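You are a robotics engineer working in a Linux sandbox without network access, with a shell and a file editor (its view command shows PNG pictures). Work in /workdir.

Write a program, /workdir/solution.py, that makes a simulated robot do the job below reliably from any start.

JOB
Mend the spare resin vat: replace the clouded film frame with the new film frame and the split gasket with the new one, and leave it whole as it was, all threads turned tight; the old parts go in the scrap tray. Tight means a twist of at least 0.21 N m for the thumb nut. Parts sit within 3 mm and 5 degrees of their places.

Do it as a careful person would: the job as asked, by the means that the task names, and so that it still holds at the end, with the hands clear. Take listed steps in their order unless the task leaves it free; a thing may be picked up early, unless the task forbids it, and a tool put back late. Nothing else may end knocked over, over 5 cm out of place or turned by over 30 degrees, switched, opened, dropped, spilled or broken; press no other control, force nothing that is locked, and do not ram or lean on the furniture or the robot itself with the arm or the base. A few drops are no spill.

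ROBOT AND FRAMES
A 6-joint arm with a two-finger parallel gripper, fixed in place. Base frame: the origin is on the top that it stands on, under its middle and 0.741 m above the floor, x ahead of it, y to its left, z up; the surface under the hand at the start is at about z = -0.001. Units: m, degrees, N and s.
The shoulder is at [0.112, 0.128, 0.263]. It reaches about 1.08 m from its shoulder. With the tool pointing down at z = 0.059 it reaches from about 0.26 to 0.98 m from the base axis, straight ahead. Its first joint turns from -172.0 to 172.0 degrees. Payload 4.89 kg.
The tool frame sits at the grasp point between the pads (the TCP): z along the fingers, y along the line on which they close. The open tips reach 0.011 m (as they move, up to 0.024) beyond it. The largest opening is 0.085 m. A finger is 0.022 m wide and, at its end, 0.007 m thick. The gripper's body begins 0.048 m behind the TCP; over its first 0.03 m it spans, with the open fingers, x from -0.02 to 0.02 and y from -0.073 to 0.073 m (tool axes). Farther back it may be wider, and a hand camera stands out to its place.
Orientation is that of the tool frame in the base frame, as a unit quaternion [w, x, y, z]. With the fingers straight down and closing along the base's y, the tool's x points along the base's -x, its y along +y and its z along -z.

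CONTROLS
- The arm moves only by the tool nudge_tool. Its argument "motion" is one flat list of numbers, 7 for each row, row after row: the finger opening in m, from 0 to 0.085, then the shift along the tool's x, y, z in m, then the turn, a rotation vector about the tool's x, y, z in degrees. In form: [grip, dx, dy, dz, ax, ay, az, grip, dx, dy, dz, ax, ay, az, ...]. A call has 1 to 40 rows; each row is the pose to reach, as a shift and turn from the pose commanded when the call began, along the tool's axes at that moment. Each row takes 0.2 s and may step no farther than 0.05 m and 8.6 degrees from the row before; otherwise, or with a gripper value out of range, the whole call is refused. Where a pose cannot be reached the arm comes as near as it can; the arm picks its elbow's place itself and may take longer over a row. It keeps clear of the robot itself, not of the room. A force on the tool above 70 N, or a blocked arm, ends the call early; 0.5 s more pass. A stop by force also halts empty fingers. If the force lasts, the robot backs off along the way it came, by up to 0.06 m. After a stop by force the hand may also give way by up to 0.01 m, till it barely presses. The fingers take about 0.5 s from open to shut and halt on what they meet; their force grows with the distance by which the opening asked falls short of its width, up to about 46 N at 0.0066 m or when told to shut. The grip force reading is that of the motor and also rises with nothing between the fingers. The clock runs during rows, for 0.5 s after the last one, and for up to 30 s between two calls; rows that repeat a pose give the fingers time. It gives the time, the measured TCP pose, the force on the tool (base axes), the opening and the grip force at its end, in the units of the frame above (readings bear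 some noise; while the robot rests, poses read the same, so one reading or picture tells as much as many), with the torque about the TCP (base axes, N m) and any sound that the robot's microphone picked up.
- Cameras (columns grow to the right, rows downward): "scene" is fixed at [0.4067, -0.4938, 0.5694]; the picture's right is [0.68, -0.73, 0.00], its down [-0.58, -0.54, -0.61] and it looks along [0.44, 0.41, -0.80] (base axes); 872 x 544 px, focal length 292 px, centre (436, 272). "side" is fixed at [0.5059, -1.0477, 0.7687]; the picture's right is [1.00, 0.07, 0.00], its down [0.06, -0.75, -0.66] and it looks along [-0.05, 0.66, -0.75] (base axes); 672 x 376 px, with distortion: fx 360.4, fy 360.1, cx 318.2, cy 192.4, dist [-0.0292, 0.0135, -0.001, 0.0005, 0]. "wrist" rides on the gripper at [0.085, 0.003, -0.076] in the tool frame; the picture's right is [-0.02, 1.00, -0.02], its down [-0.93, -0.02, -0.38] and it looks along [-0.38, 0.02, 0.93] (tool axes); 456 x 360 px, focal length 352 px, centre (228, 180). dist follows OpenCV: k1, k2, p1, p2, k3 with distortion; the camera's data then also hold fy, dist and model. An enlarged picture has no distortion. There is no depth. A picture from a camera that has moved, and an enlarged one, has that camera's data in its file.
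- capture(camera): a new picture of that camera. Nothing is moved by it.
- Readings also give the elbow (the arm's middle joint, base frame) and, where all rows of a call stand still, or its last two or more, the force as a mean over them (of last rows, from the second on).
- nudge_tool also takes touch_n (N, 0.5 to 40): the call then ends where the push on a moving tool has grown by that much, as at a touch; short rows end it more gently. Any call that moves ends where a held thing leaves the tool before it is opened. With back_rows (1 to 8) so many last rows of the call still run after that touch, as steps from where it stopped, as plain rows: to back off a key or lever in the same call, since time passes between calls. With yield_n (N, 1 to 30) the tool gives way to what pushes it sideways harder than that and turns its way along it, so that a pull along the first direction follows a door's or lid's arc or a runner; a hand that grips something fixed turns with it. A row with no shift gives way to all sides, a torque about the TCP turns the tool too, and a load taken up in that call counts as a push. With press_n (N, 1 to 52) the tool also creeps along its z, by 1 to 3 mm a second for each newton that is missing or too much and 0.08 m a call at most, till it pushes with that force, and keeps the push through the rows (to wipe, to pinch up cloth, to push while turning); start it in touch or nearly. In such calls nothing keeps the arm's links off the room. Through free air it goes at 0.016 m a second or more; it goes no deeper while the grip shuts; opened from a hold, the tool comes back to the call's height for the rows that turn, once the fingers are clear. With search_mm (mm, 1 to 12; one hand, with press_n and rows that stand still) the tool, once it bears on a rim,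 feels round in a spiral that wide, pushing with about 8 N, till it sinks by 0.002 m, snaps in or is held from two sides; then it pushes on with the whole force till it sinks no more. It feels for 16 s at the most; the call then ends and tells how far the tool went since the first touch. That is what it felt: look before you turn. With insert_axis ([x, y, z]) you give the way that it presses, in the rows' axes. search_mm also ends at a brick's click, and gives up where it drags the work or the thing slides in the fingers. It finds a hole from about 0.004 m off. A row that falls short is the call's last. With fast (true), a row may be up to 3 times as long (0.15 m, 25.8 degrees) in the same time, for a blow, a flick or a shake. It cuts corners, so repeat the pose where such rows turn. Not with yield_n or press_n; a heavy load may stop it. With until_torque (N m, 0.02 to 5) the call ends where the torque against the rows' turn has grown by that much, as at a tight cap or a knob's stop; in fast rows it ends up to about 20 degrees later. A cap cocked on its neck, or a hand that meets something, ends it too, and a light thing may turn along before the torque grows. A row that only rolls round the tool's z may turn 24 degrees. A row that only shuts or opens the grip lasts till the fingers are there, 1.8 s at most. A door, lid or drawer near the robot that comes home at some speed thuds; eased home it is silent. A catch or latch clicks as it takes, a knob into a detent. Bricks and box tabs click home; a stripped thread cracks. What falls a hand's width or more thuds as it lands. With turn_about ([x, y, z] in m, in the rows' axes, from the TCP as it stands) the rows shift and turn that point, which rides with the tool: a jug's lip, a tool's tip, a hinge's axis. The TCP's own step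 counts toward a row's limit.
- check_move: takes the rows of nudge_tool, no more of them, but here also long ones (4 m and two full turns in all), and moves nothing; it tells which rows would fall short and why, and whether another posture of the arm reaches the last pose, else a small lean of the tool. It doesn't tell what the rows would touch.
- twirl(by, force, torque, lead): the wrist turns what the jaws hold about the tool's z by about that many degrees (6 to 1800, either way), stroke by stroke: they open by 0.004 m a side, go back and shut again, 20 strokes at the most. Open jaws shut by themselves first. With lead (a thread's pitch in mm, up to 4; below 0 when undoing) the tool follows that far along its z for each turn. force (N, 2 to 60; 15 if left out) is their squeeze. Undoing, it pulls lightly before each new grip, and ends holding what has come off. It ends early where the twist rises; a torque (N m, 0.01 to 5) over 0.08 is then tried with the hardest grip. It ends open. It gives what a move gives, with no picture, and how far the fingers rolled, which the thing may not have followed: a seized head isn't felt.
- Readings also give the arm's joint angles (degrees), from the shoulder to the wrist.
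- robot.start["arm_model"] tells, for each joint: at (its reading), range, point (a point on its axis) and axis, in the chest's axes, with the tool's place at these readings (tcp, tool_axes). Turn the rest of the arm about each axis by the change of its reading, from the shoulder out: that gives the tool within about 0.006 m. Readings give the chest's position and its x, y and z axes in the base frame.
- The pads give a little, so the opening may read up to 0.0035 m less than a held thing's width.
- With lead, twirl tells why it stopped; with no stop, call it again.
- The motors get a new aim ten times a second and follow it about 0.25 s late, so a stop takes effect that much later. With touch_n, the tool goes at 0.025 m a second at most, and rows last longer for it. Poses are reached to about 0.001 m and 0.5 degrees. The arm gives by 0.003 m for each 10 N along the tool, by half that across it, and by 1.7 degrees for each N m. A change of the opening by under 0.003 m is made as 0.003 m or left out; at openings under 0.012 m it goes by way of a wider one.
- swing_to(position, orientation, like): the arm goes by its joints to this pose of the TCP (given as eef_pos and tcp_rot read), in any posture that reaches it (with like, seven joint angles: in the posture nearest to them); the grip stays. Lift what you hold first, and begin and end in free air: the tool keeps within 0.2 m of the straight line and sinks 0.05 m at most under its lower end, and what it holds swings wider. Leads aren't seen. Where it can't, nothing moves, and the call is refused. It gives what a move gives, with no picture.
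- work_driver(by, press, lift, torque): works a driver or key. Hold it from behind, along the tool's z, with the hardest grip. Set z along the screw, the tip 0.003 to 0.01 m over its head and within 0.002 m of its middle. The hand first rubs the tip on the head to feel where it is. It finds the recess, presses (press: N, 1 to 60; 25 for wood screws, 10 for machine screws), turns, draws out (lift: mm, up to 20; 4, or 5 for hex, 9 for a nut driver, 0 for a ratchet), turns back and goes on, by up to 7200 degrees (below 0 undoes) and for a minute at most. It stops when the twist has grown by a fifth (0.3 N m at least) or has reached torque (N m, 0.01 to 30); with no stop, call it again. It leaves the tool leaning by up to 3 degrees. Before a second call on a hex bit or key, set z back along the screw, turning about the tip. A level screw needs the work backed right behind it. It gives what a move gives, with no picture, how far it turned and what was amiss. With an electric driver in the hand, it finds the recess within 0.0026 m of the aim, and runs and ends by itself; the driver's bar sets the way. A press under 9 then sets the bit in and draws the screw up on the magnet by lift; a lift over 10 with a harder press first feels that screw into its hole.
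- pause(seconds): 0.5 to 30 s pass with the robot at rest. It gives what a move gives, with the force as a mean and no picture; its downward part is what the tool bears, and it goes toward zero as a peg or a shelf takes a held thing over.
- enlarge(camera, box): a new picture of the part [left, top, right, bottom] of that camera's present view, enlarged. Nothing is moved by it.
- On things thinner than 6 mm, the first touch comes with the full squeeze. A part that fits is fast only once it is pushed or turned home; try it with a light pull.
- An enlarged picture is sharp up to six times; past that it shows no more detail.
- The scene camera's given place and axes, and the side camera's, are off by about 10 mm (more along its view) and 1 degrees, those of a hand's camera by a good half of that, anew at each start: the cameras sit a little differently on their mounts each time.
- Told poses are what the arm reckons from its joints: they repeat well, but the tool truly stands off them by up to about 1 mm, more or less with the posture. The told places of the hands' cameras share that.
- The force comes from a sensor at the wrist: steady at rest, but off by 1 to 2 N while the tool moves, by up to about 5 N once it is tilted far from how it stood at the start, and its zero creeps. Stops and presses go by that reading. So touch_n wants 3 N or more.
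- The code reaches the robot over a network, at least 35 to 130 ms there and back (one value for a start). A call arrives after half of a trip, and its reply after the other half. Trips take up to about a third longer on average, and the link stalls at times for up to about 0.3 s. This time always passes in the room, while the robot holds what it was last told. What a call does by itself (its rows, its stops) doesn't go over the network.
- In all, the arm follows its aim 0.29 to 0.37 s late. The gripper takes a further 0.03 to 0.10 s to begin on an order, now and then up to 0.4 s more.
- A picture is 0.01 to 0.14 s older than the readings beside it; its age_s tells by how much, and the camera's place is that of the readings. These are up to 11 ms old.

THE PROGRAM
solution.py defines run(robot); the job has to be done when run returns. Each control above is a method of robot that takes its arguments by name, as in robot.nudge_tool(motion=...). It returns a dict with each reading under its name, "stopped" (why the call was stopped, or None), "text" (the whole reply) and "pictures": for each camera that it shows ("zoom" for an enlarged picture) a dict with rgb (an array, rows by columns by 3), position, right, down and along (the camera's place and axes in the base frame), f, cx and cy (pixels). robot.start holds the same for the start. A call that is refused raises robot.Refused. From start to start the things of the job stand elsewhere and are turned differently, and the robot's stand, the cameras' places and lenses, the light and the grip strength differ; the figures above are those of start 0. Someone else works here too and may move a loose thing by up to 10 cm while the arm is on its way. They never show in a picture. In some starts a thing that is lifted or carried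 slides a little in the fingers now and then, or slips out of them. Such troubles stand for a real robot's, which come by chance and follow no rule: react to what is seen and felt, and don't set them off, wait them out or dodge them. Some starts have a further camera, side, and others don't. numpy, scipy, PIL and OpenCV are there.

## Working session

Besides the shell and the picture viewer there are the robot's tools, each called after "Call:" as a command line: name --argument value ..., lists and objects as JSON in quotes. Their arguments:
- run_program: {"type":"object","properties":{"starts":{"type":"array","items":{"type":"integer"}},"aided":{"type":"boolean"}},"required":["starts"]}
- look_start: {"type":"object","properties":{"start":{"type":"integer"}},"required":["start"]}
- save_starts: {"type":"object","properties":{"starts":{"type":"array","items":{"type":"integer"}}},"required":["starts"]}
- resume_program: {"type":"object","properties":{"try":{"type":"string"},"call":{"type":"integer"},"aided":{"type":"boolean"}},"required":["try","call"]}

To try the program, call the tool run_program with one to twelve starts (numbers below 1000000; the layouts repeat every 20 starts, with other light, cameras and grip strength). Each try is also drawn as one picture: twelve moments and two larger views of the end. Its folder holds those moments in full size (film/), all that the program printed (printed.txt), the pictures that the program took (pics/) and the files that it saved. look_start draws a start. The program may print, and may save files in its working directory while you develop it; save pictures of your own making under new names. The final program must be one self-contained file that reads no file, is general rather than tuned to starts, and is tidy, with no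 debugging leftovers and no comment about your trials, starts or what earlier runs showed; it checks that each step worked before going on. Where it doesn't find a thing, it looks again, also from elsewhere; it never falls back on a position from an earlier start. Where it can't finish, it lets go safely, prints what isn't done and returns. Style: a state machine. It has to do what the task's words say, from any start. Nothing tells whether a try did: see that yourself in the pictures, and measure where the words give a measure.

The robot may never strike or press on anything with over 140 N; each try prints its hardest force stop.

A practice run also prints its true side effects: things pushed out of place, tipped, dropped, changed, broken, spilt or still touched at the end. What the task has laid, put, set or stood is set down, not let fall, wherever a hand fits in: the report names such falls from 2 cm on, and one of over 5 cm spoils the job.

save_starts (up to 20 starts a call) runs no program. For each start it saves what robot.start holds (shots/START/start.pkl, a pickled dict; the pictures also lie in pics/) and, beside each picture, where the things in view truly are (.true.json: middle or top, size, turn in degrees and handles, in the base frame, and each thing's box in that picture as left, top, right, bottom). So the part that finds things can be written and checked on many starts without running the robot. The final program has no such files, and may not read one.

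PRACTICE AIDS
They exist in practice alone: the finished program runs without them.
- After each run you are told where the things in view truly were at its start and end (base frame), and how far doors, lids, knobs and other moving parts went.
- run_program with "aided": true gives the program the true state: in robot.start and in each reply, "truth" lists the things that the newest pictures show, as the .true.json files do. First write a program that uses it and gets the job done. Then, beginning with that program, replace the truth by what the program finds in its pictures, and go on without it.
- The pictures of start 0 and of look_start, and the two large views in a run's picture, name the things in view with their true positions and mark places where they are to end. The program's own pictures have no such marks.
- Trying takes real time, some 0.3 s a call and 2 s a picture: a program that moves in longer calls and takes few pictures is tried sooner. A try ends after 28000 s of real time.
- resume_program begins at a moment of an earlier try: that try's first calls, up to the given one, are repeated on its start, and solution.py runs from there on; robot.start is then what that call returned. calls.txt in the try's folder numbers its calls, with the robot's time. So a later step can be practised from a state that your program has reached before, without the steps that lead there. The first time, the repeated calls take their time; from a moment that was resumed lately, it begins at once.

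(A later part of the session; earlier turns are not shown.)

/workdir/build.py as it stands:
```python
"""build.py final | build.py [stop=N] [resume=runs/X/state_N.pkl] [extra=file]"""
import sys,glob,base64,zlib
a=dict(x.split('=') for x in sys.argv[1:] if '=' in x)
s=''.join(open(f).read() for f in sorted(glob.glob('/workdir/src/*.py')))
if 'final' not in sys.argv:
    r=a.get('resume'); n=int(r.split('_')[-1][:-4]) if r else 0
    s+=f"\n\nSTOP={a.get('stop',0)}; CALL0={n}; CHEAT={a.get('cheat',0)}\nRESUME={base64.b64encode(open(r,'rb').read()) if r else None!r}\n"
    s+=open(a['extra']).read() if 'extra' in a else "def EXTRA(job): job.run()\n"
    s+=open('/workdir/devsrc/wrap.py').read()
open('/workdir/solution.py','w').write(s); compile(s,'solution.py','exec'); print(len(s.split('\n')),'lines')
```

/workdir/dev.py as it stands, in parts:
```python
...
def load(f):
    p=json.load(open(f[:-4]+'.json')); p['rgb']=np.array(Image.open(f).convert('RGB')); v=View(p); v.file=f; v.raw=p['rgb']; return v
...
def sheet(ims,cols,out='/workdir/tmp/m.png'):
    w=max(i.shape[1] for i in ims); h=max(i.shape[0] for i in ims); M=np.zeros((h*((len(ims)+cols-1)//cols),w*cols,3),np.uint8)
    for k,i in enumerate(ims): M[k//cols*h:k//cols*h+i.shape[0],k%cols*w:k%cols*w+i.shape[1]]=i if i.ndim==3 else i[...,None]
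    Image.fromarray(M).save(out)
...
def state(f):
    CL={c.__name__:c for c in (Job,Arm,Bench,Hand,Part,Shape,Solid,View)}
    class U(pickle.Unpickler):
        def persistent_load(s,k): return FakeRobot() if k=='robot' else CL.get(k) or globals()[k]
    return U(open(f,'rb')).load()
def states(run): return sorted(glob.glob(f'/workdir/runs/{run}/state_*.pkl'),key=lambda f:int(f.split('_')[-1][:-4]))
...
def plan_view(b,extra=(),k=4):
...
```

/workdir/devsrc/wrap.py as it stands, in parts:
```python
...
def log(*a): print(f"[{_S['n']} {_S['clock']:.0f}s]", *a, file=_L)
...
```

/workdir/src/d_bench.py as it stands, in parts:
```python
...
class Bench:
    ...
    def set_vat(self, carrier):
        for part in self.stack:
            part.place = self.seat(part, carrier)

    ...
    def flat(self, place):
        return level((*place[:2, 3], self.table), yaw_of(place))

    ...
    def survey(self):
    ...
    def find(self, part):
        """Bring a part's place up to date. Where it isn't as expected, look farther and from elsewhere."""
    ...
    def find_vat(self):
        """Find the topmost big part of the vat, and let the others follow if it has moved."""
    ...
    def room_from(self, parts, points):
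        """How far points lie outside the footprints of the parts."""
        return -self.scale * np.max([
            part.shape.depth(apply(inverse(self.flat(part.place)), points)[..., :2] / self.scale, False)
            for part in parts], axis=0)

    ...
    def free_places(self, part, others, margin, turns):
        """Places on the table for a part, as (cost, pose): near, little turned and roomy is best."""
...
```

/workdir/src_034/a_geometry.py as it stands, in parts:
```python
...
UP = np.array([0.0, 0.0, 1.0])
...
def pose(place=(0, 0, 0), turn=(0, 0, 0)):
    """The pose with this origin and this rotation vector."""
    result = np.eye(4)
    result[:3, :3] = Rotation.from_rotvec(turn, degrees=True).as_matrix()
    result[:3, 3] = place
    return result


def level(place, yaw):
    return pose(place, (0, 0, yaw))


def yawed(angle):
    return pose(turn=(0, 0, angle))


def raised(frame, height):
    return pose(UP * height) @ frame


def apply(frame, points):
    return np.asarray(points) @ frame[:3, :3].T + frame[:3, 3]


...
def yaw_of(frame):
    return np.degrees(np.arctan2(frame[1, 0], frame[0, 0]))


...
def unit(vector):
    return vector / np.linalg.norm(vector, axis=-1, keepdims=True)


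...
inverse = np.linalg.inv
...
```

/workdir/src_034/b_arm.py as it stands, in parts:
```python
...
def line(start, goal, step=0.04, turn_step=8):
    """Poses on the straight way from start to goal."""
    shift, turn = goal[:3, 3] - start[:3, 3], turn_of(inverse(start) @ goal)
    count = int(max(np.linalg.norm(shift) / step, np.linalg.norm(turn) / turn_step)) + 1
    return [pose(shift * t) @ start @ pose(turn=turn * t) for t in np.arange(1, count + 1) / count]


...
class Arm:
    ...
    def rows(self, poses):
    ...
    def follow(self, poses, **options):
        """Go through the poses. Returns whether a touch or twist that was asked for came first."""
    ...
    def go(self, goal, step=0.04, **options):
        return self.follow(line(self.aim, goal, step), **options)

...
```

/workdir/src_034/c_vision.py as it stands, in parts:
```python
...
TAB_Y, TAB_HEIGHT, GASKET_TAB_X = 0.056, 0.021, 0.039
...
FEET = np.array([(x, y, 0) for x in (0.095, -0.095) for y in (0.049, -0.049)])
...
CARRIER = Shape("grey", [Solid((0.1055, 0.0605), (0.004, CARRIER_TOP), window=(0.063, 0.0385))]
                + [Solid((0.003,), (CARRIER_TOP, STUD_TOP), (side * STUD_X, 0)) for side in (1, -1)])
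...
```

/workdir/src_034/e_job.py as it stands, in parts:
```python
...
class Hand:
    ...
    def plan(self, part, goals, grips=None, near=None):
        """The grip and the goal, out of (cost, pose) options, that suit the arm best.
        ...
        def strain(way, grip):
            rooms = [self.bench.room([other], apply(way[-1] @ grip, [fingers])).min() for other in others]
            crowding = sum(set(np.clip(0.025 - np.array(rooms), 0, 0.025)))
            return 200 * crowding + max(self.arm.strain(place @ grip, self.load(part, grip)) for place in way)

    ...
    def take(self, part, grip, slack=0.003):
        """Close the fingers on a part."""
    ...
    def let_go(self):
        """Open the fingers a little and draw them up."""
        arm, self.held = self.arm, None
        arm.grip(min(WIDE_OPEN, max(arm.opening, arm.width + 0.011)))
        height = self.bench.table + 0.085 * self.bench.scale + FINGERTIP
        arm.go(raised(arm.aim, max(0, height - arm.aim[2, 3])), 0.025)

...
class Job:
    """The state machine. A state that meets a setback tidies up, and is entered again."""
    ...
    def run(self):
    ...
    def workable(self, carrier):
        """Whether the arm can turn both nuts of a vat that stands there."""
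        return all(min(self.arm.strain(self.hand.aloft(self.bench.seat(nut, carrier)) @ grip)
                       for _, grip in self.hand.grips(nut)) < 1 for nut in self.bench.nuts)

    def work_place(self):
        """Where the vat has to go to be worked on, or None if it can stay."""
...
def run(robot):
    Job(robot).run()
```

```bash
cd /workdir && cat runs/032_start7/printed.txt | cut -c1-220 | head -10; ./lf 033_start52 741 768 | cut -c1-150; echo; ./lf 033_start52 812 900 | grep -v "found\|plan" | cut -c1-150 | head -40; grep "found new frame\|found carrier" runs/033_start52/log.txt | sed -n '5,12p'
```

```text
0 0.0043 [-1.1, 4.3, -0.4] [-0.07, 0.08, 0.25] ([0.33, -0.8, 0.034], 44.0, 4) ([0.277, -0.779, 0.009], 92.0, 1)
6 0.0047 [2.3, 2.8, -3.2] [0.0, 0.22, 0.36] ([0.334, -0.8, 0.034], 44.0, 2) ([0.279, -0.779, 0.014], 92.0, 6)
12 0.0047 [-1.7, 2.2, -1.5] [-0.2, -0.47, 0.17] ([0.334, -0.802, 0.035], 44.0, 4) ([0.278, -0.78, 0.018], 92.0, 9)
Traceback (most recent call last):
  File "solution.py", line 1509, in run
    EXTRA(job)
    ~~~~~^^^^^
  File "solution.py", line 1423, in EXTRA
    a.follow(way); show(t); last=t
    ~~~~~~~~^^^^^
[741 995s] found carrier (224.5,502.7,2.8 y77.7 t4.2) 
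[743 995s] plan carrier grip (-45.5,50.1,26.5 y180.0 t0.0) goal (350.4,462.1,2.9 y77.2 t0.0) strain [0.0, 0.0]
[745 1002s] . n 13 [0.1635, 0.469, 0.1062] j6 -14.4 F [0.0, 0.1, 0.7] T [-0.02, 0.0, -0.01] w 0.0321 
[746 1003s] . n 2 [0.1621, 0.4687, 0.0545] j6 -14.2 F [-0.3, -0.3, 0.2] T [0.03, -0.04, 0.0] w 0.0321 
[747 1005s] . n 8 {'touch_n': 6} [0.1641, 0.4686, 0.0272] j6 -14.2 F [-0.5, -0.4, 0.9] T [0.05, -0.07, 0.0] w 0.0321 TOUCH r8
[748 1007s] . n 1 {'touch_n': 6} [0.1637, 0.4691, 0.0269] j6 -14.7 F [-0.6, -0.1, 0.3] T [0.0, -0.09, -0.01] w 0.0321 TOUCH r1
[749 1008s] . n 1 [0.1639, 0.4694, 0.0277] j6 -15.1 F [0.56, -0.31, 2.64] T [-0.15, -0.39, 0.53] w 0.0232 
[750 1011s] . n 10 [0.1763, 0.4783, 0.0743] j6 -20.1 F [0.2, 1.3, -7.1] T [0.27, -0.09, 0.01] w 0.0232 
[751 1015s] . n 19 [0.3009, 0.4374, 0.0767] j6 -31.8 F [-1.7, 1.0, -8.3] T [0.04, 0.17, 0.18] w 0.0232 
[752 1016s] . n 1 [0.3006, 0.437, 0.0734] j6 -31.5 F [-3.3, -1.2, -5.6] T [0.15, 0.03, 0.08] w 0.0232 
[753 1017s] . n 1 [0.2995, 0.4364, 0.07] j6 -31.4 F [-1.7, -1.2, -7.0] T [0.17, 0.21, 0.03] w 0.0232 
[754 1018s] . n 1 [0.2991, 0.4357, 0.0665] j6 -31.5 F [-1.6, -1.0, -6.1] T [0.23, 0.02, 0.03] w 0.0232 
[755 1019s] . n 1 [0.2981, 0.435, 0.0624] j6 -31.4 F [-2.9, -1.7, -6.8] T [0.2, 0.07, 0.03] w 0.0235 
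[756 1020s] . n 1 [0.2974, 0.4348, 0.0595] j6 -31.1 F [-0.4, 0.7, -5.4] T [-0.03, -0.02, 0.03] w 0.0235 
[757 1021s] . n 1 [0.2968, 0.4337, 0.0558] j6 -31.1 F [-1.6, 0.7, -5.4] T [-0.13, -0.03, 0.13] w 0.0235 
[758 1022s] . n 1 [0.296, 0.4326, 0.0521] j6 -31.0 F [-2.6, 0.0, -4.6] T [-0.09, -0.17, 0.1] w 0.0232 
[759 1023s] . n 1 [0.2948, 0.4326, 0.0491] j6 -30.9 F [-1.5, 1.0, -4.5] T [0.18, -0.11, 0.11] w 0.0232 
[760 1024s] . n 1 [0.2944, 0.4314, 0.0453] j6 -31.1 F [-1.1, -0.5, -5.5] T [0.13, -0.03, 0.0] w 0.0232 
[761 1025s] . n 1 [0.2938, 0.4309, 0.0414] j6 -31.0 F [-0.2, -0.1, -6.1] T [0.08, 0.09, 0.0] w 0.0232 
[762 1026s] . n 1 [0.2931, 0.4301, 0.0382] j6 -30.9 F [1.0, 1.3, -6.2] T [0.18, -0.02, 0.03] w 0.0232 
[763 1027s] . n 1 [0.2921, 0.4289, 0.0344] j6 -30.9 F [-0.2, 0.7, -4.9] T [-0.04, -0.02, 0.11] w 0.0232 
[764 1028s] . n 1 [0.2912, 0.4288, 0.0315] j6 -30.7 F [0.7, 0.3, -2.0] T [-0.11, -0.27, 0.02] w 0.0232 
[765 1030s] . n 1 [0.2914, 0.4289, 0.0324] j6 -30.7 F [0.27, 0.18, -1.29] T [-0.04, 0.01, -0.02] w 0.034 
[766 1032s] . n 4 [0.2915, 0.4282, 0.1124] j6 -31.2 F [-0.5, 0.1, 0.3] T [-0.03, -0.09, -0.02] w 0.034 

[815 1087s] . n 13 [0.2904, 0.4289, 0.1103] j6 -32.0 F [0.7, -0.2, -0.2] T [0.03, 0.1, 0.0] w 0.0321 
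[816 1088s] . n 2 [0.2903, 0.429, 0.0595] j6 -31.9 F [0.2, -0.5, 0.2] T [0.05, 0.03, 0.01] w 0.0321 
[817 1091s] . n 8 {'touch_n': 6} [0.2908, 0.4283, 0.0299] j6 -32.0 F [0.1, -0.9, 0.8] T [0.13, 0.01, 0.0] w 0.0321 
[818 1092s] . n 1 [0.2911, 0.4282, 0.03] j6 -31.6 F [0.8, -0.96, 1.24] T [0.13, -0.06, -0.18] w 0.0232 
[819 1094s] . n 8 [0.3002, 0.4373, 0.0746] j6 -32.5 F [0.4, -0.4, -7.8] T [-0.07, 0.04, -0.17] w 0.0232 
[820 1096s] . n 19 [0.2487, 0.4613, 0.076] j6 -28.2 F [-0.1, 0.5, 0.3] T [-0.06, -0.01, 0.02] w 0.0 stopped in row 9: the held thing left the tool; th
[820 1096s] SETBACK free_vat stopped in row 9: the held thing left the tool; the commanded pose is now the measured one
[820 1096s] RECOVER
[821 1098s] . n 1 [0.2484, 0.4614, 0.0758] j6 -28.2 F [0.15, 0.25, -0.01] T [-0.05, 0.0, 0.02] w 0.0108 
[822 1099s] . n 2 [0.2484, 0.4613, 0.1133] j6 -28.2 F [0.0, 0.2, -0.1] T [-0.07, 0.01, 0.0] w 0.0108 
[822 1099s] STATE free the new parts
[847 1138s] . n 12 [0.2515, 0.4458, 0.1109] j6 -27.6 F [-0.1, 0.2, 0.4] T [-0.02, -0.03, 0.0] w 0.0321 
[848 1139s] . n 2 [0.2523, 0.4456, 0.057] j6 -27.7 F [-0.3, -0.1, 0.0] T [0.04, -0.04, 0.0] w 0.0321 
[849 1142s] . n 8 {'touch_n': 6} [0.2521, 0.4463, 0.0267] j6 -27.6 F [-0.3, -0.4, 0.8] T [0.04, -0.05, 0.0] w 0.0321 
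[850 1143s] . n 1 [0.2525, 0.4463, 0.0269] j6 -27.2 F [1.49, -0.6, 0.7] T [0.07, -0.04, -0.25] w 0.0232 
[851 1146s] . n 9 [0.2616, 0.4559, 0.0742] j6 -28.5 F [-0.4, -0.5, -6.7] T [-0.04, -0.01, -0.11] w 0.0232 
[852 1149s] . n 13 [0.1837, 0.4907, 0.0764] j6 -22.5 F [0.4, -0.5, -7.0] T [-0.05, 0.09, -0.13] w 0.0232 
[853 1150s] . n 1 [0.1828, 0.4897, 0.0735] j6 -22.2 F [0.4, -0.9, -6.4] T [0.02, -0.01, -0.17] w 0.0232 
[854 1151s] . n 1 [0.1819, 0.4889, 0.0699] j6 -22.2 F [1.1, -0.7, -6.0] T [-0.03, 0.14, -0.2] w 0.0232 
[855 1152s] . n 1 [0.181, 0.488, 0.0668] j6 -22.0 F [-1.7, -1.6, -5.5] T [0.01, -0.02, -0.06] w 0.0232 
[856 1153s] . n 1 [0.1803, 0.4871, 0.0628] j6 -21.8 F [-1.9, -0.8, -5.5] T [0.0, -0.05, -0.01] w 0.0232 
[857 1154s] . n 1 [0.1798, 0.4865, 0.0592] j6 -21.7 F [-1.8, -2.0, -4.6] T [0.15, 0.0, -0.03] w 0.0232 
[858 1155s] . n 1 [0.1791, 0.4856, 0.0554] j6 -21.5 F [-2.8, -0.8, -5.3] T [0.17, -0.06, 0.12] w 0.0232 
[859 1156s] . n 1 [0.1784, 0.4849, 0.0516] j6 -21.3 F [-2.0, -1.5, -5.1] T [0.09, 0.08, 0.04] w 0.0232 
[860 1157s] . n 1 [0.1779, 0.484, 0.0483] j6 -21.2 F [0.0, -0.4, -6.4] T [0.04, 0.14, -0.02] w 0.0232 
[861 1158s] . n 1 [0.177, 0.4835, 0.0442] j6 -20.8 F [0.2, 0.1, -6.4] T [0.05, 0.13, 0.02] w 0.0232 
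[862 1159s] . n 1 [0.1762, 0.483, 0.0409] j6 -20.5 F [-0.7, -0.9, -6.6] T [0.04, 0.16, -0.01] w 0.0232 
[863 1160s] . n 1 [0.1755, 0.4823, 0.0373] j6 -20.4 F [-0.5, 0.7, -6.2] T [-0.01, 0.0, 0.0] w 0.0232 
[864 1161s] . n 1 [0.1747, 0.4811, 0.0335] j6 -20.2 F [-0.1, 0.5, -6.5] T [-0.01, 0.03, 0.01] w 0.0232 
[865 1162s] . n 1 [0.174, 0.4807, 0.0304] j6 -19.8 F [0.0, 0.2, -4.6] T [-0.01, -0.12, -0.01] w 0.0232 
[866 1163s] . n 1 [0.1739, 0.4807, 0.0294] j6 -19.8 F [-0.34, -0.01, -0.55] T [-0.03, -0.09, 0.0] w 0.034 
[867 1165s] . n 4 [0.1741, 0.4799, 0.1139] j6 -19.9 F [-0.4, 0.0, -0.4] T [-0.01, -0.04, -0.01] w 0.034 
[895 1209s] STATE fit the new frame
[811 1082s]  found carrier (349.1,462.5,2.9 y77.8 t0.0) 
[843 1131s]  found carrier (309.9,480.5,0.2 y77.8 t1.1) 
[888 1197s]  found carrier (228.4,518.8,-0.4 y81.3 t1.8) 
[895 1209s]  found new frame (335.9,338.3,2.9 y75.2 t0.0) 
[902 1218s]  found carrier (228.4,518.7,-0.8 y81.2 t1.7) 
[909 1230s]  found new frame (335.7,337.5,2.9 y75.2 t0.0) 
[926 1256s]  found carrier (228.2,518.9,-0.6 y81.2 t1.8) 
[947 1286s]  found new frame (318.8,342.3,-1.0 y75.2 t0.1) 
```

```bash
cd /workdir && cat > tmp/p7.py <<'E'
from dev import *
ims=[]
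fs=[states(r)[-1] for r in ('031_start7',) ]+[states(r)[1] for r in ('031_start7',) ]+[states('034_start92')[2],states('034_start92')[3]]
for f in fs:
    j=state(f); b=j.bench; h=j.hand
    loose=[p for p in b.parts if p not in b.stack]
    P=b.free_places(b.carrier,loose,.018,(0, 3, -3, 7, -7, 15, -15, 30, -30,45,-45,60,-60))
    print(f,j.states[j.state][0],b.carrier.place[:3,3],[(round(c,1),p[:2,3].round(3).tolist(),round(yaw_of(p)),j.workable(p)) for c,p in P[:6]])
    w=j.work_place()
    ims.append(plan_view(b,[(CARRIER,w)] if w is not None else [],3))
sheet(ims,2)
E
ls -d runs/*start7 runs/*start27; ls runs/031_start7; ./py tmp/p7.py
```

```text
runs/009_start7
runs/010_start7
runs/023_start7
runs/024_start27
runs/028_start7
runs/031_start7
runs/032_start7
runs/035_start7
calls.txt
case_128.pkl
case_136.pkl
case_143.pkl
case_150.pkl
case_157.pkl
case_164.pkl
case_77.pkl
case_96.pkl
film
film.png
log.txt
pics
printed.txt
solution.py
state_0.pkl
state_68.pkl
/workdir/runs/031_start7/state_68.pkl take the cover off [ 0.3439 -0.839   0.0051] [(np.float64(3.4), [0.344, -0.654], -1, True), (np.float64(3.6), [0.144, -0.644], -1, True), (np.float64(3.7), [0.124, -0.649], -1, True), (np.float64(3.7), [0.164, -0.644], -1, True), (np.float64(3.7), [0.194, -0.649], -1, True), (np.float64(3.8), [0.219, -0.649], -1, True)]
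/workdir/runs/031_start7/state_68.pkl take the cover off [ 0.3439 -0.839   0.0051] [(np.float64(3.4), [0.344, -0.654], -1, True), (np.float64(3.6), [0.144, -0.644], -1, True), (np.float64(3.7), [0.124, -0.649], -1, True), (np.float64(3.7), [0.164, -0.644], -1, True), (np.float64(3.7), [0.194, -0.649], -1, True), (np.float64(3.8), [0.219, -0.649], -1, True)]
/workdir/runs/034_start92/state_92.pkl stand the vat free [0.1715 0.412  0.0039] [(np.float64(1.0), [0.221, 0.502], 60, True), (np.float64(1.0), [0.211, 0.502], 63, True), (np.float64(1.1), [0.216, 0.507], 57, True), (np.float64(1.1), [0.221, 0.502], 67, True), (np.float64(1.2), [0.221, 0.507], 53, True), (np.float64(1.3), [0.221, 0.507], 75, True)]
/workdir/runs/034_start92/state_256.pkl take the first nut off [0.2213 0.5038 0.0009] [(np.float64(1.2), [0.206, 0.622], 65, True), (np.float64(1.2), [0.201, 0.627], 62, True), (np.float64(1.3), [0.211, 0.622], 69, True), (np.float64(1.4), [0.196, 0.632], 59, True), (np.float64(1.4), [0.201, 0.632], 55, True), (np.float64(1.4), [0.351, 0.447], 62, True)]
```

View /workdir/tmp/m.png

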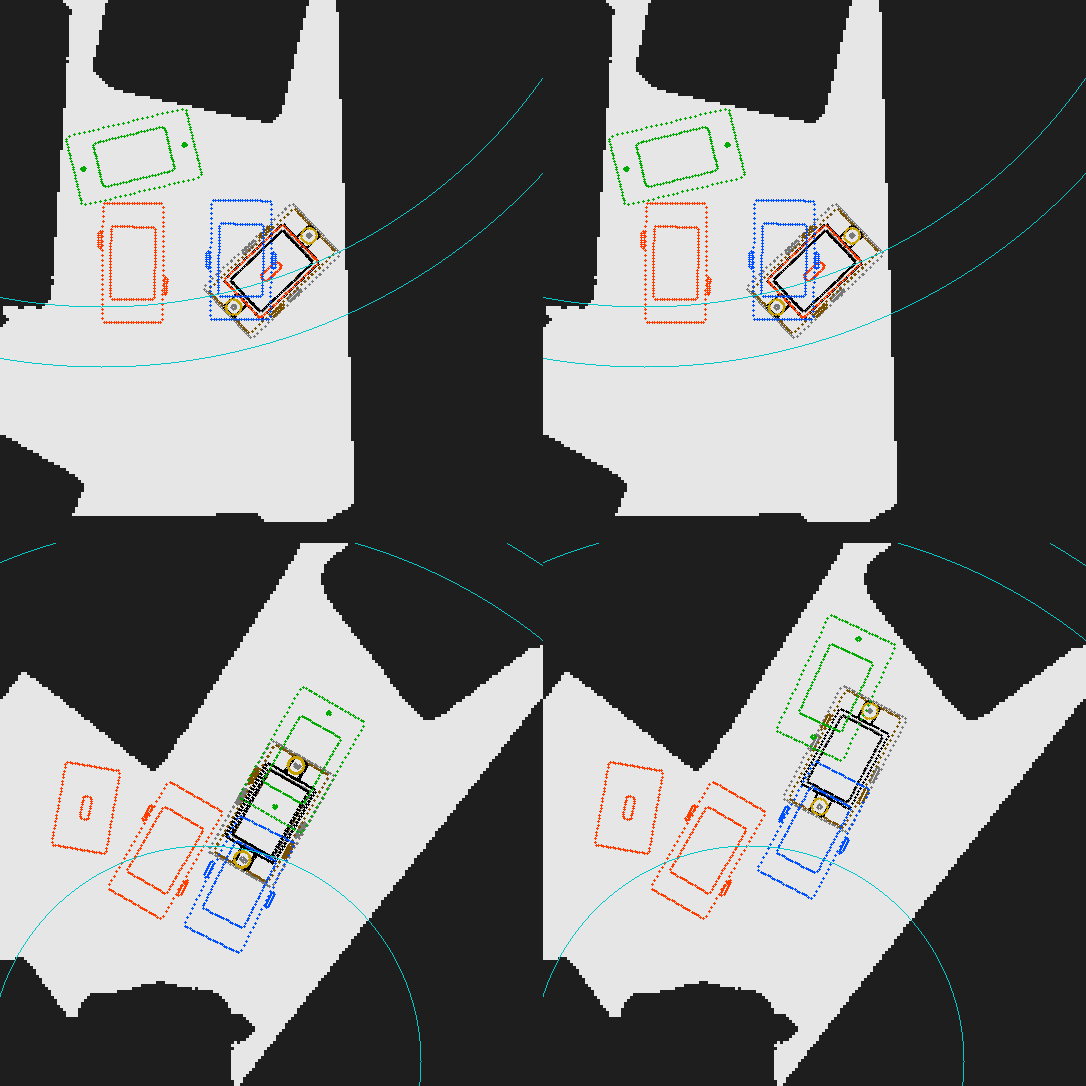

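```bash
cd /workdir && cat > tmp/x9.py <<'E'
def EXTRA(job):
    job.work_place=lambda: None
    del job.work_place
    Job.work_place=lambda s: None
    job.states=job.states[:2]; job.run()
    b,arm,h=job.bench,job.arm,job.hand
    def truth(tag):
        job.robot.capture(camera='scene')
        c,f=_T['vat carrier'][0],_T['new film frame'][0]
        if 'centre' not in c or 'centre' not in f: log('REL',tag,'?',c,f); return None
        rel=apply(inverse(level(c['centre'],c['yaw'])),f['centre'])*1000
        log('REL',tag,rel.round(0),'dyaw',f['yaw']-c['yaw'],'tilts',c['tilt'],f['tilt'],'z',c['foot_top_z'],f['foot_top_z'],'F',arm.reading['contact_force'],'T',arm.reading['wrist_torque'],'c',c['centre'],c['yaw'],'f',f['centre'])
    def rock(far,angles):
        b.find_vat()
        part=b.body
        start,seat=b.flat(b.carrier.place),pose(b.scale*np.array(part.seat))
        feet=b.scale*FEET
        d=b.room_from([b.new_frame],apply(start,feet))
        if not hasattr(job,'foot'): job.foot=feet[np.argmin(d)]
        foot=-job.foot if far else job.foot
        depth=0.008 if foot[0]*foot[1]<0 else part.hold[2]
        hold=(-0.045*np.sign(foot[0]),-part.hold[1]*np.sign(foot[1]),depth)
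        axis=unit(np.cross(hold-foot,UP))
        tip=lambda t: start@pose(foot,axis*t)@pose(-foot)@seat
        grips=[(c+sum(min(20,arm.strain(tip(t)@g)) for t in angles),g) for c,g in h.grips(part,[hold])]
        g,_=h.plan(part,[(0,part.place)],grips)
        h.take(part,g,.007)
        for t in angles:
            way=line(arm.aim,tip(t)@g,.007,2)
            if job.robot.check_move(motion=arm.rows(way[-20:])).get('would fall short'): log('REL short',t); continue
            arm.follow(way); truth(f"{'far' if far else 'pry'} {t}")
        for tool in line(arm.aim,tip(0)@g,.004,2):
            if arm.reading['contact_force'][2]<3: arm.follow([tool])
        h.let_go(); truth('down')
    truth('start')
    for far,angles in ((1,(16,8)),(0,(12,20,8)),(1,(16,8)),(0,(12,20,28,35,20,8)),(1,(16,25,8))):
        try: rock(far,angles)
        except Setback as e: log('REL SETBACK',e); h.let_go(); truth('after')
E
python3 build.py extra=tmp/x9.py
```

```text
1565 lines
```

Call:
run_program --starts '[12,52,72,7,27]' --aided true

```text
start 12: the simulator could not run this start; take another

start 52: the simulator could not run this start; take another

start 72: the simulator could not run this start; take another

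start 7: the simulator could not run this start; take another

start 27: the simulator could not run this start; take another
```

```bash
cd /workdir; ls -dt runs/* | head -6; ls runs/036* 2>/dev/null | head -20; df -h /workdir /tmp | cat; du -sh runs; free -g | head -2
```

```text
runs/036_start27
runs/036_start7
runs/036_start52
runs/036_start72
runs/036_start12
runs/035_start12
runs/036_start12:
log.txt
pics
printed.txt
solution.py
state_0.pkl

runs/036_start27:
log.txt
pics
printed.txt
solution.py
state_0.pkl

runs/036_start52:
log.txt
pics
printed.txt
solution.py
state_0.pkl
Filesystem      Size  Used Avail Use% Mounted on
/dev/vda        252G  7.7G   74G  10% /
/dev/vda        252G  7.7G   74G  10% /
6.1G	runs
               total        used        free      shared  buff/cache   available
Mem:               3           0           3           0           0           3
```

Call:
run_program --starts '[52]' --aided true

```text
start 52: the program ran to its end; ended at 286 s after 260 calls; force stops 0; side effects: none; picture: runs/037_start52/film.png
truly, at the start (base frame, m): vat carrier middle [0.183, 0.399, 0.036], turned 60.0 degrees; new film frame middle [0.129, 0.284, 0.015], turned 64.0 degrees; new gasket middle [-0.006, 0.352, 0.011], turned 60.0 degrees; vat body middle [0.182, 0.399, 0.038], turned 60.0 degrees; dust cover middle [0.18, 0.401, 0.061], turned 60.0 degrees; thumb nut middle [0.135, 0.322, 0.065], turned 24.0 degrees; thumb nut middle [0.227, 0.478, 0.064], turned -63.0 degrees; clouded film frame middle [0.183, 0.399, 0.026], turned 60.0 degrees; split gasket middle [0.183, 0.399, 0.029], turned 60.0 degrees; scrap tray top [0.449, 0.762, 0.004], turned 37.0 degrees
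truly, at the end (base frame, m): vat carrier middle [0.171, 0.422, 0.035], turned 64.0 degrees; new film frame middle [0.119, 0.301, 0.013], turned 58.0 degrees; new gasket middle [-0.006, 0.352, 0.011], turned 60.0 degrees; vat body middle [0.171, 0.42, 0.037], turned 64.0 degrees; dust cover middle [0.24, 0.612, 0.013], turned 61.0 degrees; thumb nut middle [0.129, 0.342, 0.065], turned 39.0 degrees; thumb nut middle [0.209, 0.504, 0.064], turned -26.0 degrees; clouded film frame middle [0.171, 0.423, 0.026], turned 64.0 degrees; split gasket middle [0.171, 0.423, 0.028], turned 64.0 degrees; scrap tray top [0.449, 0.762, 0.004], turned 37.0 degrees
The vat is mended.
```

```bash
cd /workdir && tail -2 runs/036_start52/log.txt | cut -c1-200; grep REL runs/037_start52/log.txt | sed 's/  */ /g' | cut -c1-230
```

```text
[29 23s]     . n 4  [0.1751, 0.4347, 0.4503] j6 -44.9 F [0.0, -0.6, -0.6] T [0.09, -0.01, -0.02] w 0.0853  
[32 25s]     . n 5  [0.175, 0.4347, 0.4502] j6 -74.9 F [0.0, 0.2, -0.3] T [-0.03, 0.0, 0.0] w 0.0853  
[94 96s] REL start [-127. -13. -21.] dyaw 3.0 tilts 5 2 z [0.0, 0.071] [0.0, 0.029] F [-0.2, -0.4, -0.7] T [0.06, -0.03, -0.02] c [0.17, 0.414, 0.035] 61.0 f [0.12, 0.297, 0.014]
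[112 120s] REL far 16 [-128. -14. 5.] dyaw 3.0 tilts 14 14 z [-0.002, 0.116] [0.025, 0.098] F [-1.8, -2.4, -9.8] T [0.21, -0.2, 0.2] c [0.169, 0.425, 0.057] 60.0 f [0.117, 0.307, 0.062]
[115 122s] REL far 8 [-128. -12. -10.] dyaw 2.0 tilts 6 7 z [-0.001, 0.086] [0.008, 0.056] F [-2.0, 2.1, -11.3] T [0.09, -0.2, 0.22] c [0.17, 0.418, 0.042] 61.0 f [0.118, 0.3, 0.032]
[124 133s] REL down [-127. -13. -21.] dyaw 1.0 tilts 5 2 z [0.0, 0.071] [0.0, 0.028] F [0.2, 0.0, -0.1] T [-0.02, 0.02, -0.02] c [0.17, 0.415, 0.035] 61.0 f [0.12, 0.297, 0.014]
[141 155s] REL pry 12 [-127. -8. -29.] dyaw 1.0 tilts 7 11 z [0.009, 0.093] [-0.001, 0.045] F [0.6, -0.5, -12.8] T [0.14, 0.15, 0.23] c [0.173, 0.404, 0.051] 62.0 f [0.12, 0.288, 0.022]
[144 157s] REL pry 20 [-125. -6. -37.] dyaw 1.0 tilts 12 16 z [0.017, 0.122] [-0.002, 0.066] F [0.7, 0.8, -12.1] T [-0.29, 0.28, 0.12] c [0.173, 0.394, 0.069] 62.0 f [0.12, 0.281, 0.032]
[147 160s] REL pry 8 [-127. -8. -25.] dyaw 0.0 tilts 5 9 z [0.008, 0.082] [-0.001, 0.042] F [-0.4, -0.2, -12.0] T [0.38, 0.05, -0.11] c [0.172, 0.408, 0.045] 62.0 f [0.119, 0.292, 0.02]
[157 170s] REL down [-128. -10. -21.] dyaw -1.0 tilts 5 2 z [0.0, 0.071] [0.0, 0.028] F [0.0, 0.2, 0.0] T [-0.01, 0.0, -0.04] c [0.169, 0.417, 0.035] 63.0 f [0.12, 0.298, 0.014]
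[175 194s] REL far 16 [-131. -11. 3.] dyaw -2.0 tilts 14 12 z [-0.002, 0.114] [0.023, 0.094] F [1.4, -4.0, -8.6] T [0.22, -0.43, -0.23] c [0.168, 0.428, 0.056] 62.0 f [0.116, 0.307, 0.059]
[178 196s] REL far 8 [-131. -11. -13.] dyaw -2.0 tilts 6 5 z [-0.001, 0.084] [0.008, 0.05] F [0.1, 1.1, -11.6] T [0.1, -0.3, -0.08] c [0.169, 0.422, 0.042] 62.0 f [0.117, 0.301, 0.029]
[186 204s] REL down [-130. -10. -21.] dyaw -3.0 tilts 4 1 z [0.0, 0.07] [0.0, 0.027] F [-0.5, -0.3, -0.4] T [0.05, -0.1, -0.01] c [0.169, 0.42, 0.035] 63.0 f [0.119, 0.3, 0.014]
[203 227s] REL pry 12 [-129. -5. -30.] dyaw -3.0 tilts 7 12 z [0.009, 0.097] [-0.001, 0.047] F [1.4, 1.6, -14.1] T [-0.08, 0.14, 0.31] c [0.172, 0.408, 0.053] 64.0 f [0.12, 0.29, 0.023]
[206 228s] REL pry 20 [-127. -3. -37.] dyaw -2.0 tilts 12 16 z [0.015, 0.12] [-0.002, 0.065] F [0.2, 1.0, -12.1] T [-0.17, 0.31, 0.03] c [0.172, 0.399, 0.068] 64.0 f [0.119, 0.283, 0.031]
[209 231s] REL pry 28 [-125. -2. -43.] dyaw -2.0 tilts 17 21 z [0.021, 0.144] [-0.002, 0.081] F [-0.1, 0.5, -12.2] T [-0.34, 0.37, -0.07] c [0.172, 0.386, 0.082] 64.0 f [0.119, 0.273, 0.039]
[212 232s] REL pry 35 [-123. 0. -48.] dyaw -3.0 tilts 21 25 z [0.026, 0.162] [-0.003, 0.094] F [-0.2, 0.9, -11.2] T [-0.41, 0.39, -0.12] c [0.174, 0.374, 0.094] 64.0 f [0.12, 0.264, 0.046]
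[215 236s] REL pry 20 [-128. -1. -36.] dyaw -4.0 tilts 14 18 z [0.013, 0.12] [-0.002, 0.065] F [-0.1, -1.6, -15.4] T [0.64, 0.15, 0.04] c [0.172, 0.4, 0.067] 65.0 f [0.119, 0.284, 0.031]
[218 238s] REL pry 8 [-130. -5. -25.] dyaw -4.0 tilts 4 9 z [0.009, 0.081] [-0.001, 0.041] F [-1.9, -0.8, -10.4] T [0.38, 0.0, -0.28] c [0.17, 0.412, 0.045] 63.0 f [0.116, 0.294, 0.02]
[228 248s] REL down [-129. -9. -22.] dyaw -4.0 tilts 4 1 z [0.0, 0.07] [0.0, 0.027] F [-0.3, -0.3, 0.0] T [0.06, -0.04, -0.02] c [0.171, 0.419, 0.035] 63.0 f [0.12, 0.3, 0.013]
[246 272s] REL far 16 [-132. -8. 2.] dyaw -6.0 tilts 13 12 z [-0.002, 0.113] [0.023, 0.093] F [1.8, -2.8, -10.0] T [0.22, -0.41, -0.28] c [0.17, 0.43, 0.056] 63.0 f [0.117, 0.309, 0.058]
[249 274s] REL far 25 [-131. -10. 20.] dyaw -7.0 tilts 22 21 z [-0.003, 0.147] [0.04, 0.144] F [0.2, 1.1, -14.4] T [-0.06, -0.29, -0.07] c [0.168, 0.442, 0.072] 62.0 f [0.115, 0.322, 0.092]
[252 277s] REL far 8 [-132. -6. -13.] dyaw -7.0 tilts 7 5 z [-0.001, 0.087] [0.009, 0.052] F [-0.9, -1.1, -10.1] T [-0.19, -0.3, 0.03] c [0.17, 0.424, 0.043] 64.0 f [0.118, 0.303, 0.03]
[260 286s] REL down [-132. -6. -22.] dyaw -6.0 tilts 4 1 z [0.0, 0.07] [0.0, 0.027] F [-0.2, 0.7, 0.0] T [-0.08, -0.03, -0.04] c [0.171, 0.422, 0.035] 64.0 f [0.119, 0.301, 0.013]
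```

```bash
cd /workdir && ls runs/037_start52/pics | grep -v json | tail -8; ls runs/037_start52/pics | grep -c side; for s in 12 32; do ls shots/$s/pics; done; cat > tmp/v.py <<'E'
from dev import *
for r in ('037_start52','034_start72','034_start92','035_start12','035_start7','024_start27'):
  for f in sorted(glob.glob(f'runs/{r}/pics/*_s*.png'))[:2]:
    v=load(f); print(r,os.path.basename(f),v.frame[:3,3],v.lens[0,0])
E
./py tmp/v.py
```

```text
242_scene.png
252_scene.png
255_wrist.png
259_wrist.png
271_scene.png
274_scene.png
277_scene.png
285_scene.png
4
000_scene.json
000_scene.png
000_scene.true.json
000_side.json
000_side.png
000_side.true.json
000_wrist.json
000_wrist.png
000_wrist.true.json
000_scene.json
000_scene.png
000_scene.true.json
000_side.json
000_side.png
000_side.true.json
000_wrist.json
000_wrist.png
000_wrist.true.json
037_start52 000_scene.png [0.0539 0.5017 0.7309] 326.6
037_start52 000_side.png [1.42   1.0722 1.3127] 497.3
034_start72 000_scene.png [0.0535 0.6445 0.7318] 346.5
034_start72 000_side.png [0.8154 0.734  0.9309] 306.7
034_start92 000_scene.png [0.2176 0.6483 0.5706] 330.7
034_start92 000_side.png [0.9607 0.9791 0.6626] 350.7
035_start12 000_scene.png [0.3972 0.5008 0.7306] 438.9
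035_start12 000_side.png [1.2936 0.9615 1.4682] 497.3
035_start7 000_scene.png [ 0.0555 -0.5022  0.5674] 341.5
035_start7 000_side.png [ 0.533  -1.2116  0.7623] 447.0
024_start27 000_scene.png [ 0.0517 -0.6475  0.7264] 291.7
024_start27 000_side.png [ 0.4398 -0.8649  0.9947] 382.3
```

```bash
cd /workdir && ls runs/037_start52/state*; cat > tmp/x10.py <<'E'
def EXTRA(job):
    b,arm,h=job.bench,job.arm,job.hand
    arm.reading=job.robot.start if 'eef_pos' in job.robot.start else job.robot.pause(seconds=.5); arm.aim=arm.pose
    b.stack.remove(b.cover); b.cover.place=level((.24,.612,b.table),61)
    b.set_vat(level((.171,.422,b.table+.004),64)); f=b.new_frame; f.place=level((.119,.301,b.table+.003),58)
    def truth(tag):
        job.robot.capture(camera='scene')
        c,f=_T['vat carrier'][0],_T['new film frame'][0]
        rel=apply(inverse(level(c['centre'],c['yaw'])),f['centre'])*1000
        log('REL',tag,rel.round(0),'dyaw',f['yaw']-c['yaw'],'tilts',c['tilt'],f['tilt'],'z',c['foot_top_z'],f['foot_top_z'],'F',arm.reading['contact_force'],'T',arm.reading['wrist_torque'],'c',c['centre'][:2],c['yaw'])
    truth('start')
    b.find(f)
    g,_=h.plan(f,[(0,f.place)],h.grips(f,[(-.003,-TAB_Y,.005)]))
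    h.take(f,g); truth('held')
    P=arm.aim@inverse(g)
    try:
        for k in range(4):
            P=P@pose((-.005,0,0)); arm.go(P@g,.003); arm.reading=job.robot.pause(seconds=10); truth(f'pull {k}')
        for k in range(3):
            arm.follow([P@g@yawed(t) for t in (5,10,5,0,-5,-10,-5,0)*2]); P=P@pose((-.005,0,0)); arm.go(P@g,.003); truth(f'yaw {k}')
        for k in range(3):
            arm.follow([P@pose((x,0,0))@g for x in (-.02,-.02,-.017,-.014,-.011,-.008,-.005,-.002,0)*2],fast=True); truth(f'jerk {k}')
        for z in (.01,.02,0,-.005,-.01,0):
            arm.go(raised(P@g,z),.004); arm.reading=job.robot.pause(seconds=5); truth(f'z {z}')
    except Setback as e: log('REL SETBACK',e)
    h.let_go(); truth('end')
E
python3 build.py extra=tmp/x10.py resume=$(ls runs/037_start52/state_* | tail -1); tail -3 runs/037_start52/calls.txt | cut -c1-100
```

```text
runs/037_start52/state_0.pkl
runs/037_start52/state_70.pkl
1553 lines
258 284.4 s nudge_tool
259 285.6 s nudge_tool
260 285.7 s capture
```

Call:
resume_program --try "037_start52" --call 259 --aided true

```text
start 52: the program ran to its end; ended at 429 s after 72 calls; force stops 0; side effects: none; picture: runs/038_start52/film.png
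truly, at the start (base frame, m): vat carrier middle [0.183, 0.399, 0.036], turned 60.0 degrees; new film frame middle [0.129, 0.284, 0.015], turned 64.0 degrees; new gasket middle [-0.006, 0.352, 0.011], turned 60.0 degrees; vat body middle [0.182, 0.399, 0.038], turned 60.0 degrees; dust cover middle [0.18, 0.401, 0.061], turned 60.0 degrees; thumb nut middle [0.135, 0.322, 0.065], turned 24.0 degrees; thumb nut middle [0.227, 0.478, 0.064], turned -63.0 degrees; clouded film frame middle [0.183, 0.399, 0.026], turned 60.0 degrees; split gasket middle [0.183, 0.399, 0.029], turned 60.0 degrees; scrap tray top [0.449, 0.762, 0.004], turned 37.0 degrees
truly, at the end (base frame, m): vat carrier middle [0.157, 0.407, 0.032], turned 59.0 degrees; new film frame middle [0.099, 0.27, 0.011], turned 58.0 degrees; new gasket middle [-0.006, 0.352, 0.011], turned 60.0 degrees; vat body middle [0.157, 0.406, 0.034], turned 58.0 degrees; dust cover middle [0.24, 0.612, 0.013], turned 61.0 degrees; thumb nut middle [0.11, 0.33, 0.062], turned 33.0 degrees; thumb nut middle [0.204, 0.484, 0.06], turned -32.0 degrees; clouded film frame middle [0.158, 0.406, 0.022], turned 58.0 degrees; split gasket middle [0.158, 0.406, 0.025], turned 58.0 degrees; scrap tray top [0.449, 0.762, 0.004], turned 37.0 degrees
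```

```bash
cd /workdir && grep REL runs/038*/log.txt | sed 's/  */ /g' | cut -c1-200
```

```text
[71 0s] REL start [-132. -6. -22.] dyaw -6.0 tilts 4 1 z [0.0, 0.07] [0.0, 0.027] F [-0.2, 0.7, 0.0] T [-0.08, -0.03, -0.04] c [0.171, 0.422] 64.0
[94 306s] REL held [-131. -7. -21.] dyaw -6.0 tilts 4 1 z [0.0, 0.07] [0.0, 0.027] F [2.0, 5.3, 0.7] T [-0.1, -0.1, -0.07] c [0.169, 0.422] 64.0
[97 318s] REL pull 0 [-130. -8. -22.] dyaw -7.0 tilts 4 1 z [0.0, 0.07] [0.0, 0.027] F [-1.0, -1.6, -0.4] T [0.31, -0.24, -0.03] c [0.163, 0.417] 65.0
[100 330s] REL pull 1 [-129. -9. -22.] dyaw -5.0 tilts 4 1 z [0.0, 0.07] [0.0, 0.027] F [-0.5, -1.5, -0.4] T [0.46, -0.18, -0.16] c [0.163, 0.412] 63.0
[103 342s] REL pull 2 [-132. -11. -20.] dyaw -4.0 tilts 1 1 z [0.0, 0.066] [0.0, 0.027] F [0.9, 2.1, 0.2] T [0.18, -0.25, -0.09] c [0.162, 0.411] 62.0
[106 354s] REL pull 3 [-136. -16. -20.] dyaw -3.0 tilts 1 1 z [0.0, 0.066] [0.0, 0.027] F [-0.4, 1.3, 0.2] T [0.33, -0.27, -0.03] c [0.16, 0.411] 61.0
[109 359s] REL yaw 0 [-139. -16. -21.] dyaw -3.0 tilts 1 1 z [0.0, 0.065] [0.0, 0.024] F [-0.4, 7.1, -0.1] T [0.06, -0.11, 0.02] c [0.159, 0.41] 61.0
[112 364s] REL yaw 1 [-141. -18. -20.] dyaw -2.0 tilts 1 1 z [0.0, 0.064] [0.0, 0.024] F [-0.3, 6.5, -0.5] T [0.08, -0.05, -0.04] c [0.158, 0.408] 60.0
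[115 370s] REL yaw 2 [-143. -20. -20.] dyaw -1.0 tilts 1 0 z [0.0, 0.064] [0.0, 0.023] F [-0.7, 6.9, 0.0] T [0.1, -0.1, 0.03] c [0.157, 0.406] 59.0
[117 374s] REL jerk 0 [-147. -22. -20.] dyaw 0.0 tilts 1 1 z [0.0, 0.064] [0.0, 0.024] F [-2.4, -6.8, 0.3] T [0.09, -0.07, 0.22] c [0.156, 0.405] 59.0
[119 379s] REL jerk 1 [-147. -22. -20.] dyaw 0.0 tilts 1 1 z [0.0, 0.064] [0.0, 0.023] F [-2.1, -7.2, -0.2] T [0.07, -0.1, 0.13] c [0.156, 0.406] 59.0
[121 383s] REL jerk 2 [-148. -24. -20.] dyaw 1.0 tilts 1 1 z [0.0, 0.064] [0.0, 0.023] F [-1.9, -6.6, -0.4] T [-0.01, -0.09, 0.14] c [0.157, 0.406] 58.0
[124 390s] REL z 0.01 [-146. -20. -16.] dyaw -1.0 tilts 2 4 z [0.0, 0.069] [0.0, 0.036] F [-0.6, -1.1, -9.0] T [-0.42, -0.12, -0.01] c [0.157, 0.406] 59.0
[127 398s] REL z 0.02 [-148. -21. -9.] dyaw -1.0 tilts 5 5 z [-0.001, 0.081] [0.01, 0.052] F [-1.2, 0.2, -9.3] T [-0.44, -0.24, 0.03] c [0.157, 0.408] 59.0
[130 405s] REL z 0 [-146. -20. -18.] dyaw 0.0 tilts 1 2 z [0.0, 0.065] [0.0, 0.03] F [-1.4, -3.1, -0.9] T [0.27, -0.31, 0.09] c [0.157, 0.407] 59.0
[133 412s] REL z -0.005 [-147. -21. -21.] dyaw -1.0 tilts 0 0 z [0.0, 0.063] [0.0, 0.022] F [-0.3, 3.2, -7.9] T [-0.32, -0.07, 0.01] c [0.157, 0.407] 59.0
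[136 419s] REL z -0.01 [-147. -21. -21.] dyaw -1.0 tilts 0 0 z [0.0, 0.063] [0.0, 0.021] F [-3.1, -1.4, 15.1] T [-0.42, 0.14, 0.03] c [0.157, 0.407] 59.0
[139 426s] REL z 0 [-147. -21. -19.] dyaw -1.0 tilts 1 2 z [0.0, 0.066] [0.0, 0.027] F [-1.0, 1.0, -8.9] T [-0.5, -0.17, 0.01] c [0.157, 0.407] 59.0
[142 429s] REL end [-147. -21. -21.] dyaw -1.0 tilts 0 0 z [0.0, 0.063] [0.0, 0.021] F [-0.4, 0.8, -0.5] T [-0.12, -0.05, -0.01] c [0.157, 0.407] 59.0
```

```bash
cd /workdir && cat > tmp/x11.py <<'E'
def EXTRA(job):
    Job.work_place=lambda s: None
    job.states=job.states[:1]; job.survey()
    b,arm,h=job.bench,job.arm,job.hand
    def truth(tag):
        job.robot.capture(camera='scene'); job.robot.capture(camera='wrist')
        c,f=_T['vat carrier'][0],_T['new film frame'][0]
        rel=apply(inverse(level(f['centre'],f['yaw']))@level(c['centre'],c['yaw']),b.scale*FEET)[:,:2]*1000/b.scale
        log('REL',tag,[r.round(0).tolist() for r in rel if abs(r[0])<115 and abs(r[1])<70],'dyaw',f['yaw']-c['yaw'],'tilts',c['tilt'],f['tilt'],'F',arm.reading['contact_force'],'T',arm.reading['wrist_torque'],'c',c['centre'],c['yaw'])
    f=b.new_frame
    b.find_vat(); b.find(f); truth('start')
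    feet=apply(b.carrier.place,b.scale*FEET)
    foot=apply(inverse(f.place),feet[np.argmin(b.room_from([f],feet))])
    out=np.array([0,-np.sign(foot[1]),0])
    holds=[(0,s*TAB_Y,.005) for s in(1,-1)]
    room=b.room_from([b.carrier],apply(f.place,b.scale*np.array(holds)))
    g,_=h.plan(f,[(0,f.place)],h.grips(f,[x for x,r in zip(holds,room) if r>.01]))
    h.take(f,g); truth('held')
    P=arm.aim@inverse(g)
    try:
        for k in range(8):
            P=P@pose(out*.004)
            arm.follow([P@g@yawed(t) for t in (4,8,4,0,-4,-8,-4,0)*2]); arm.reading=job.robot.pause(seconds=5); truth(f'step {k}')
        for z in (.008,0):
            arm.go(raised(P@g,z),.004); truth(f'z {z}')
    except Setback as e: log('REL SETBACK',e)
    h.let_go(); truth('end')
E
python3 build.py extra=tmp/x11.py
```

```text
1554 lines
```

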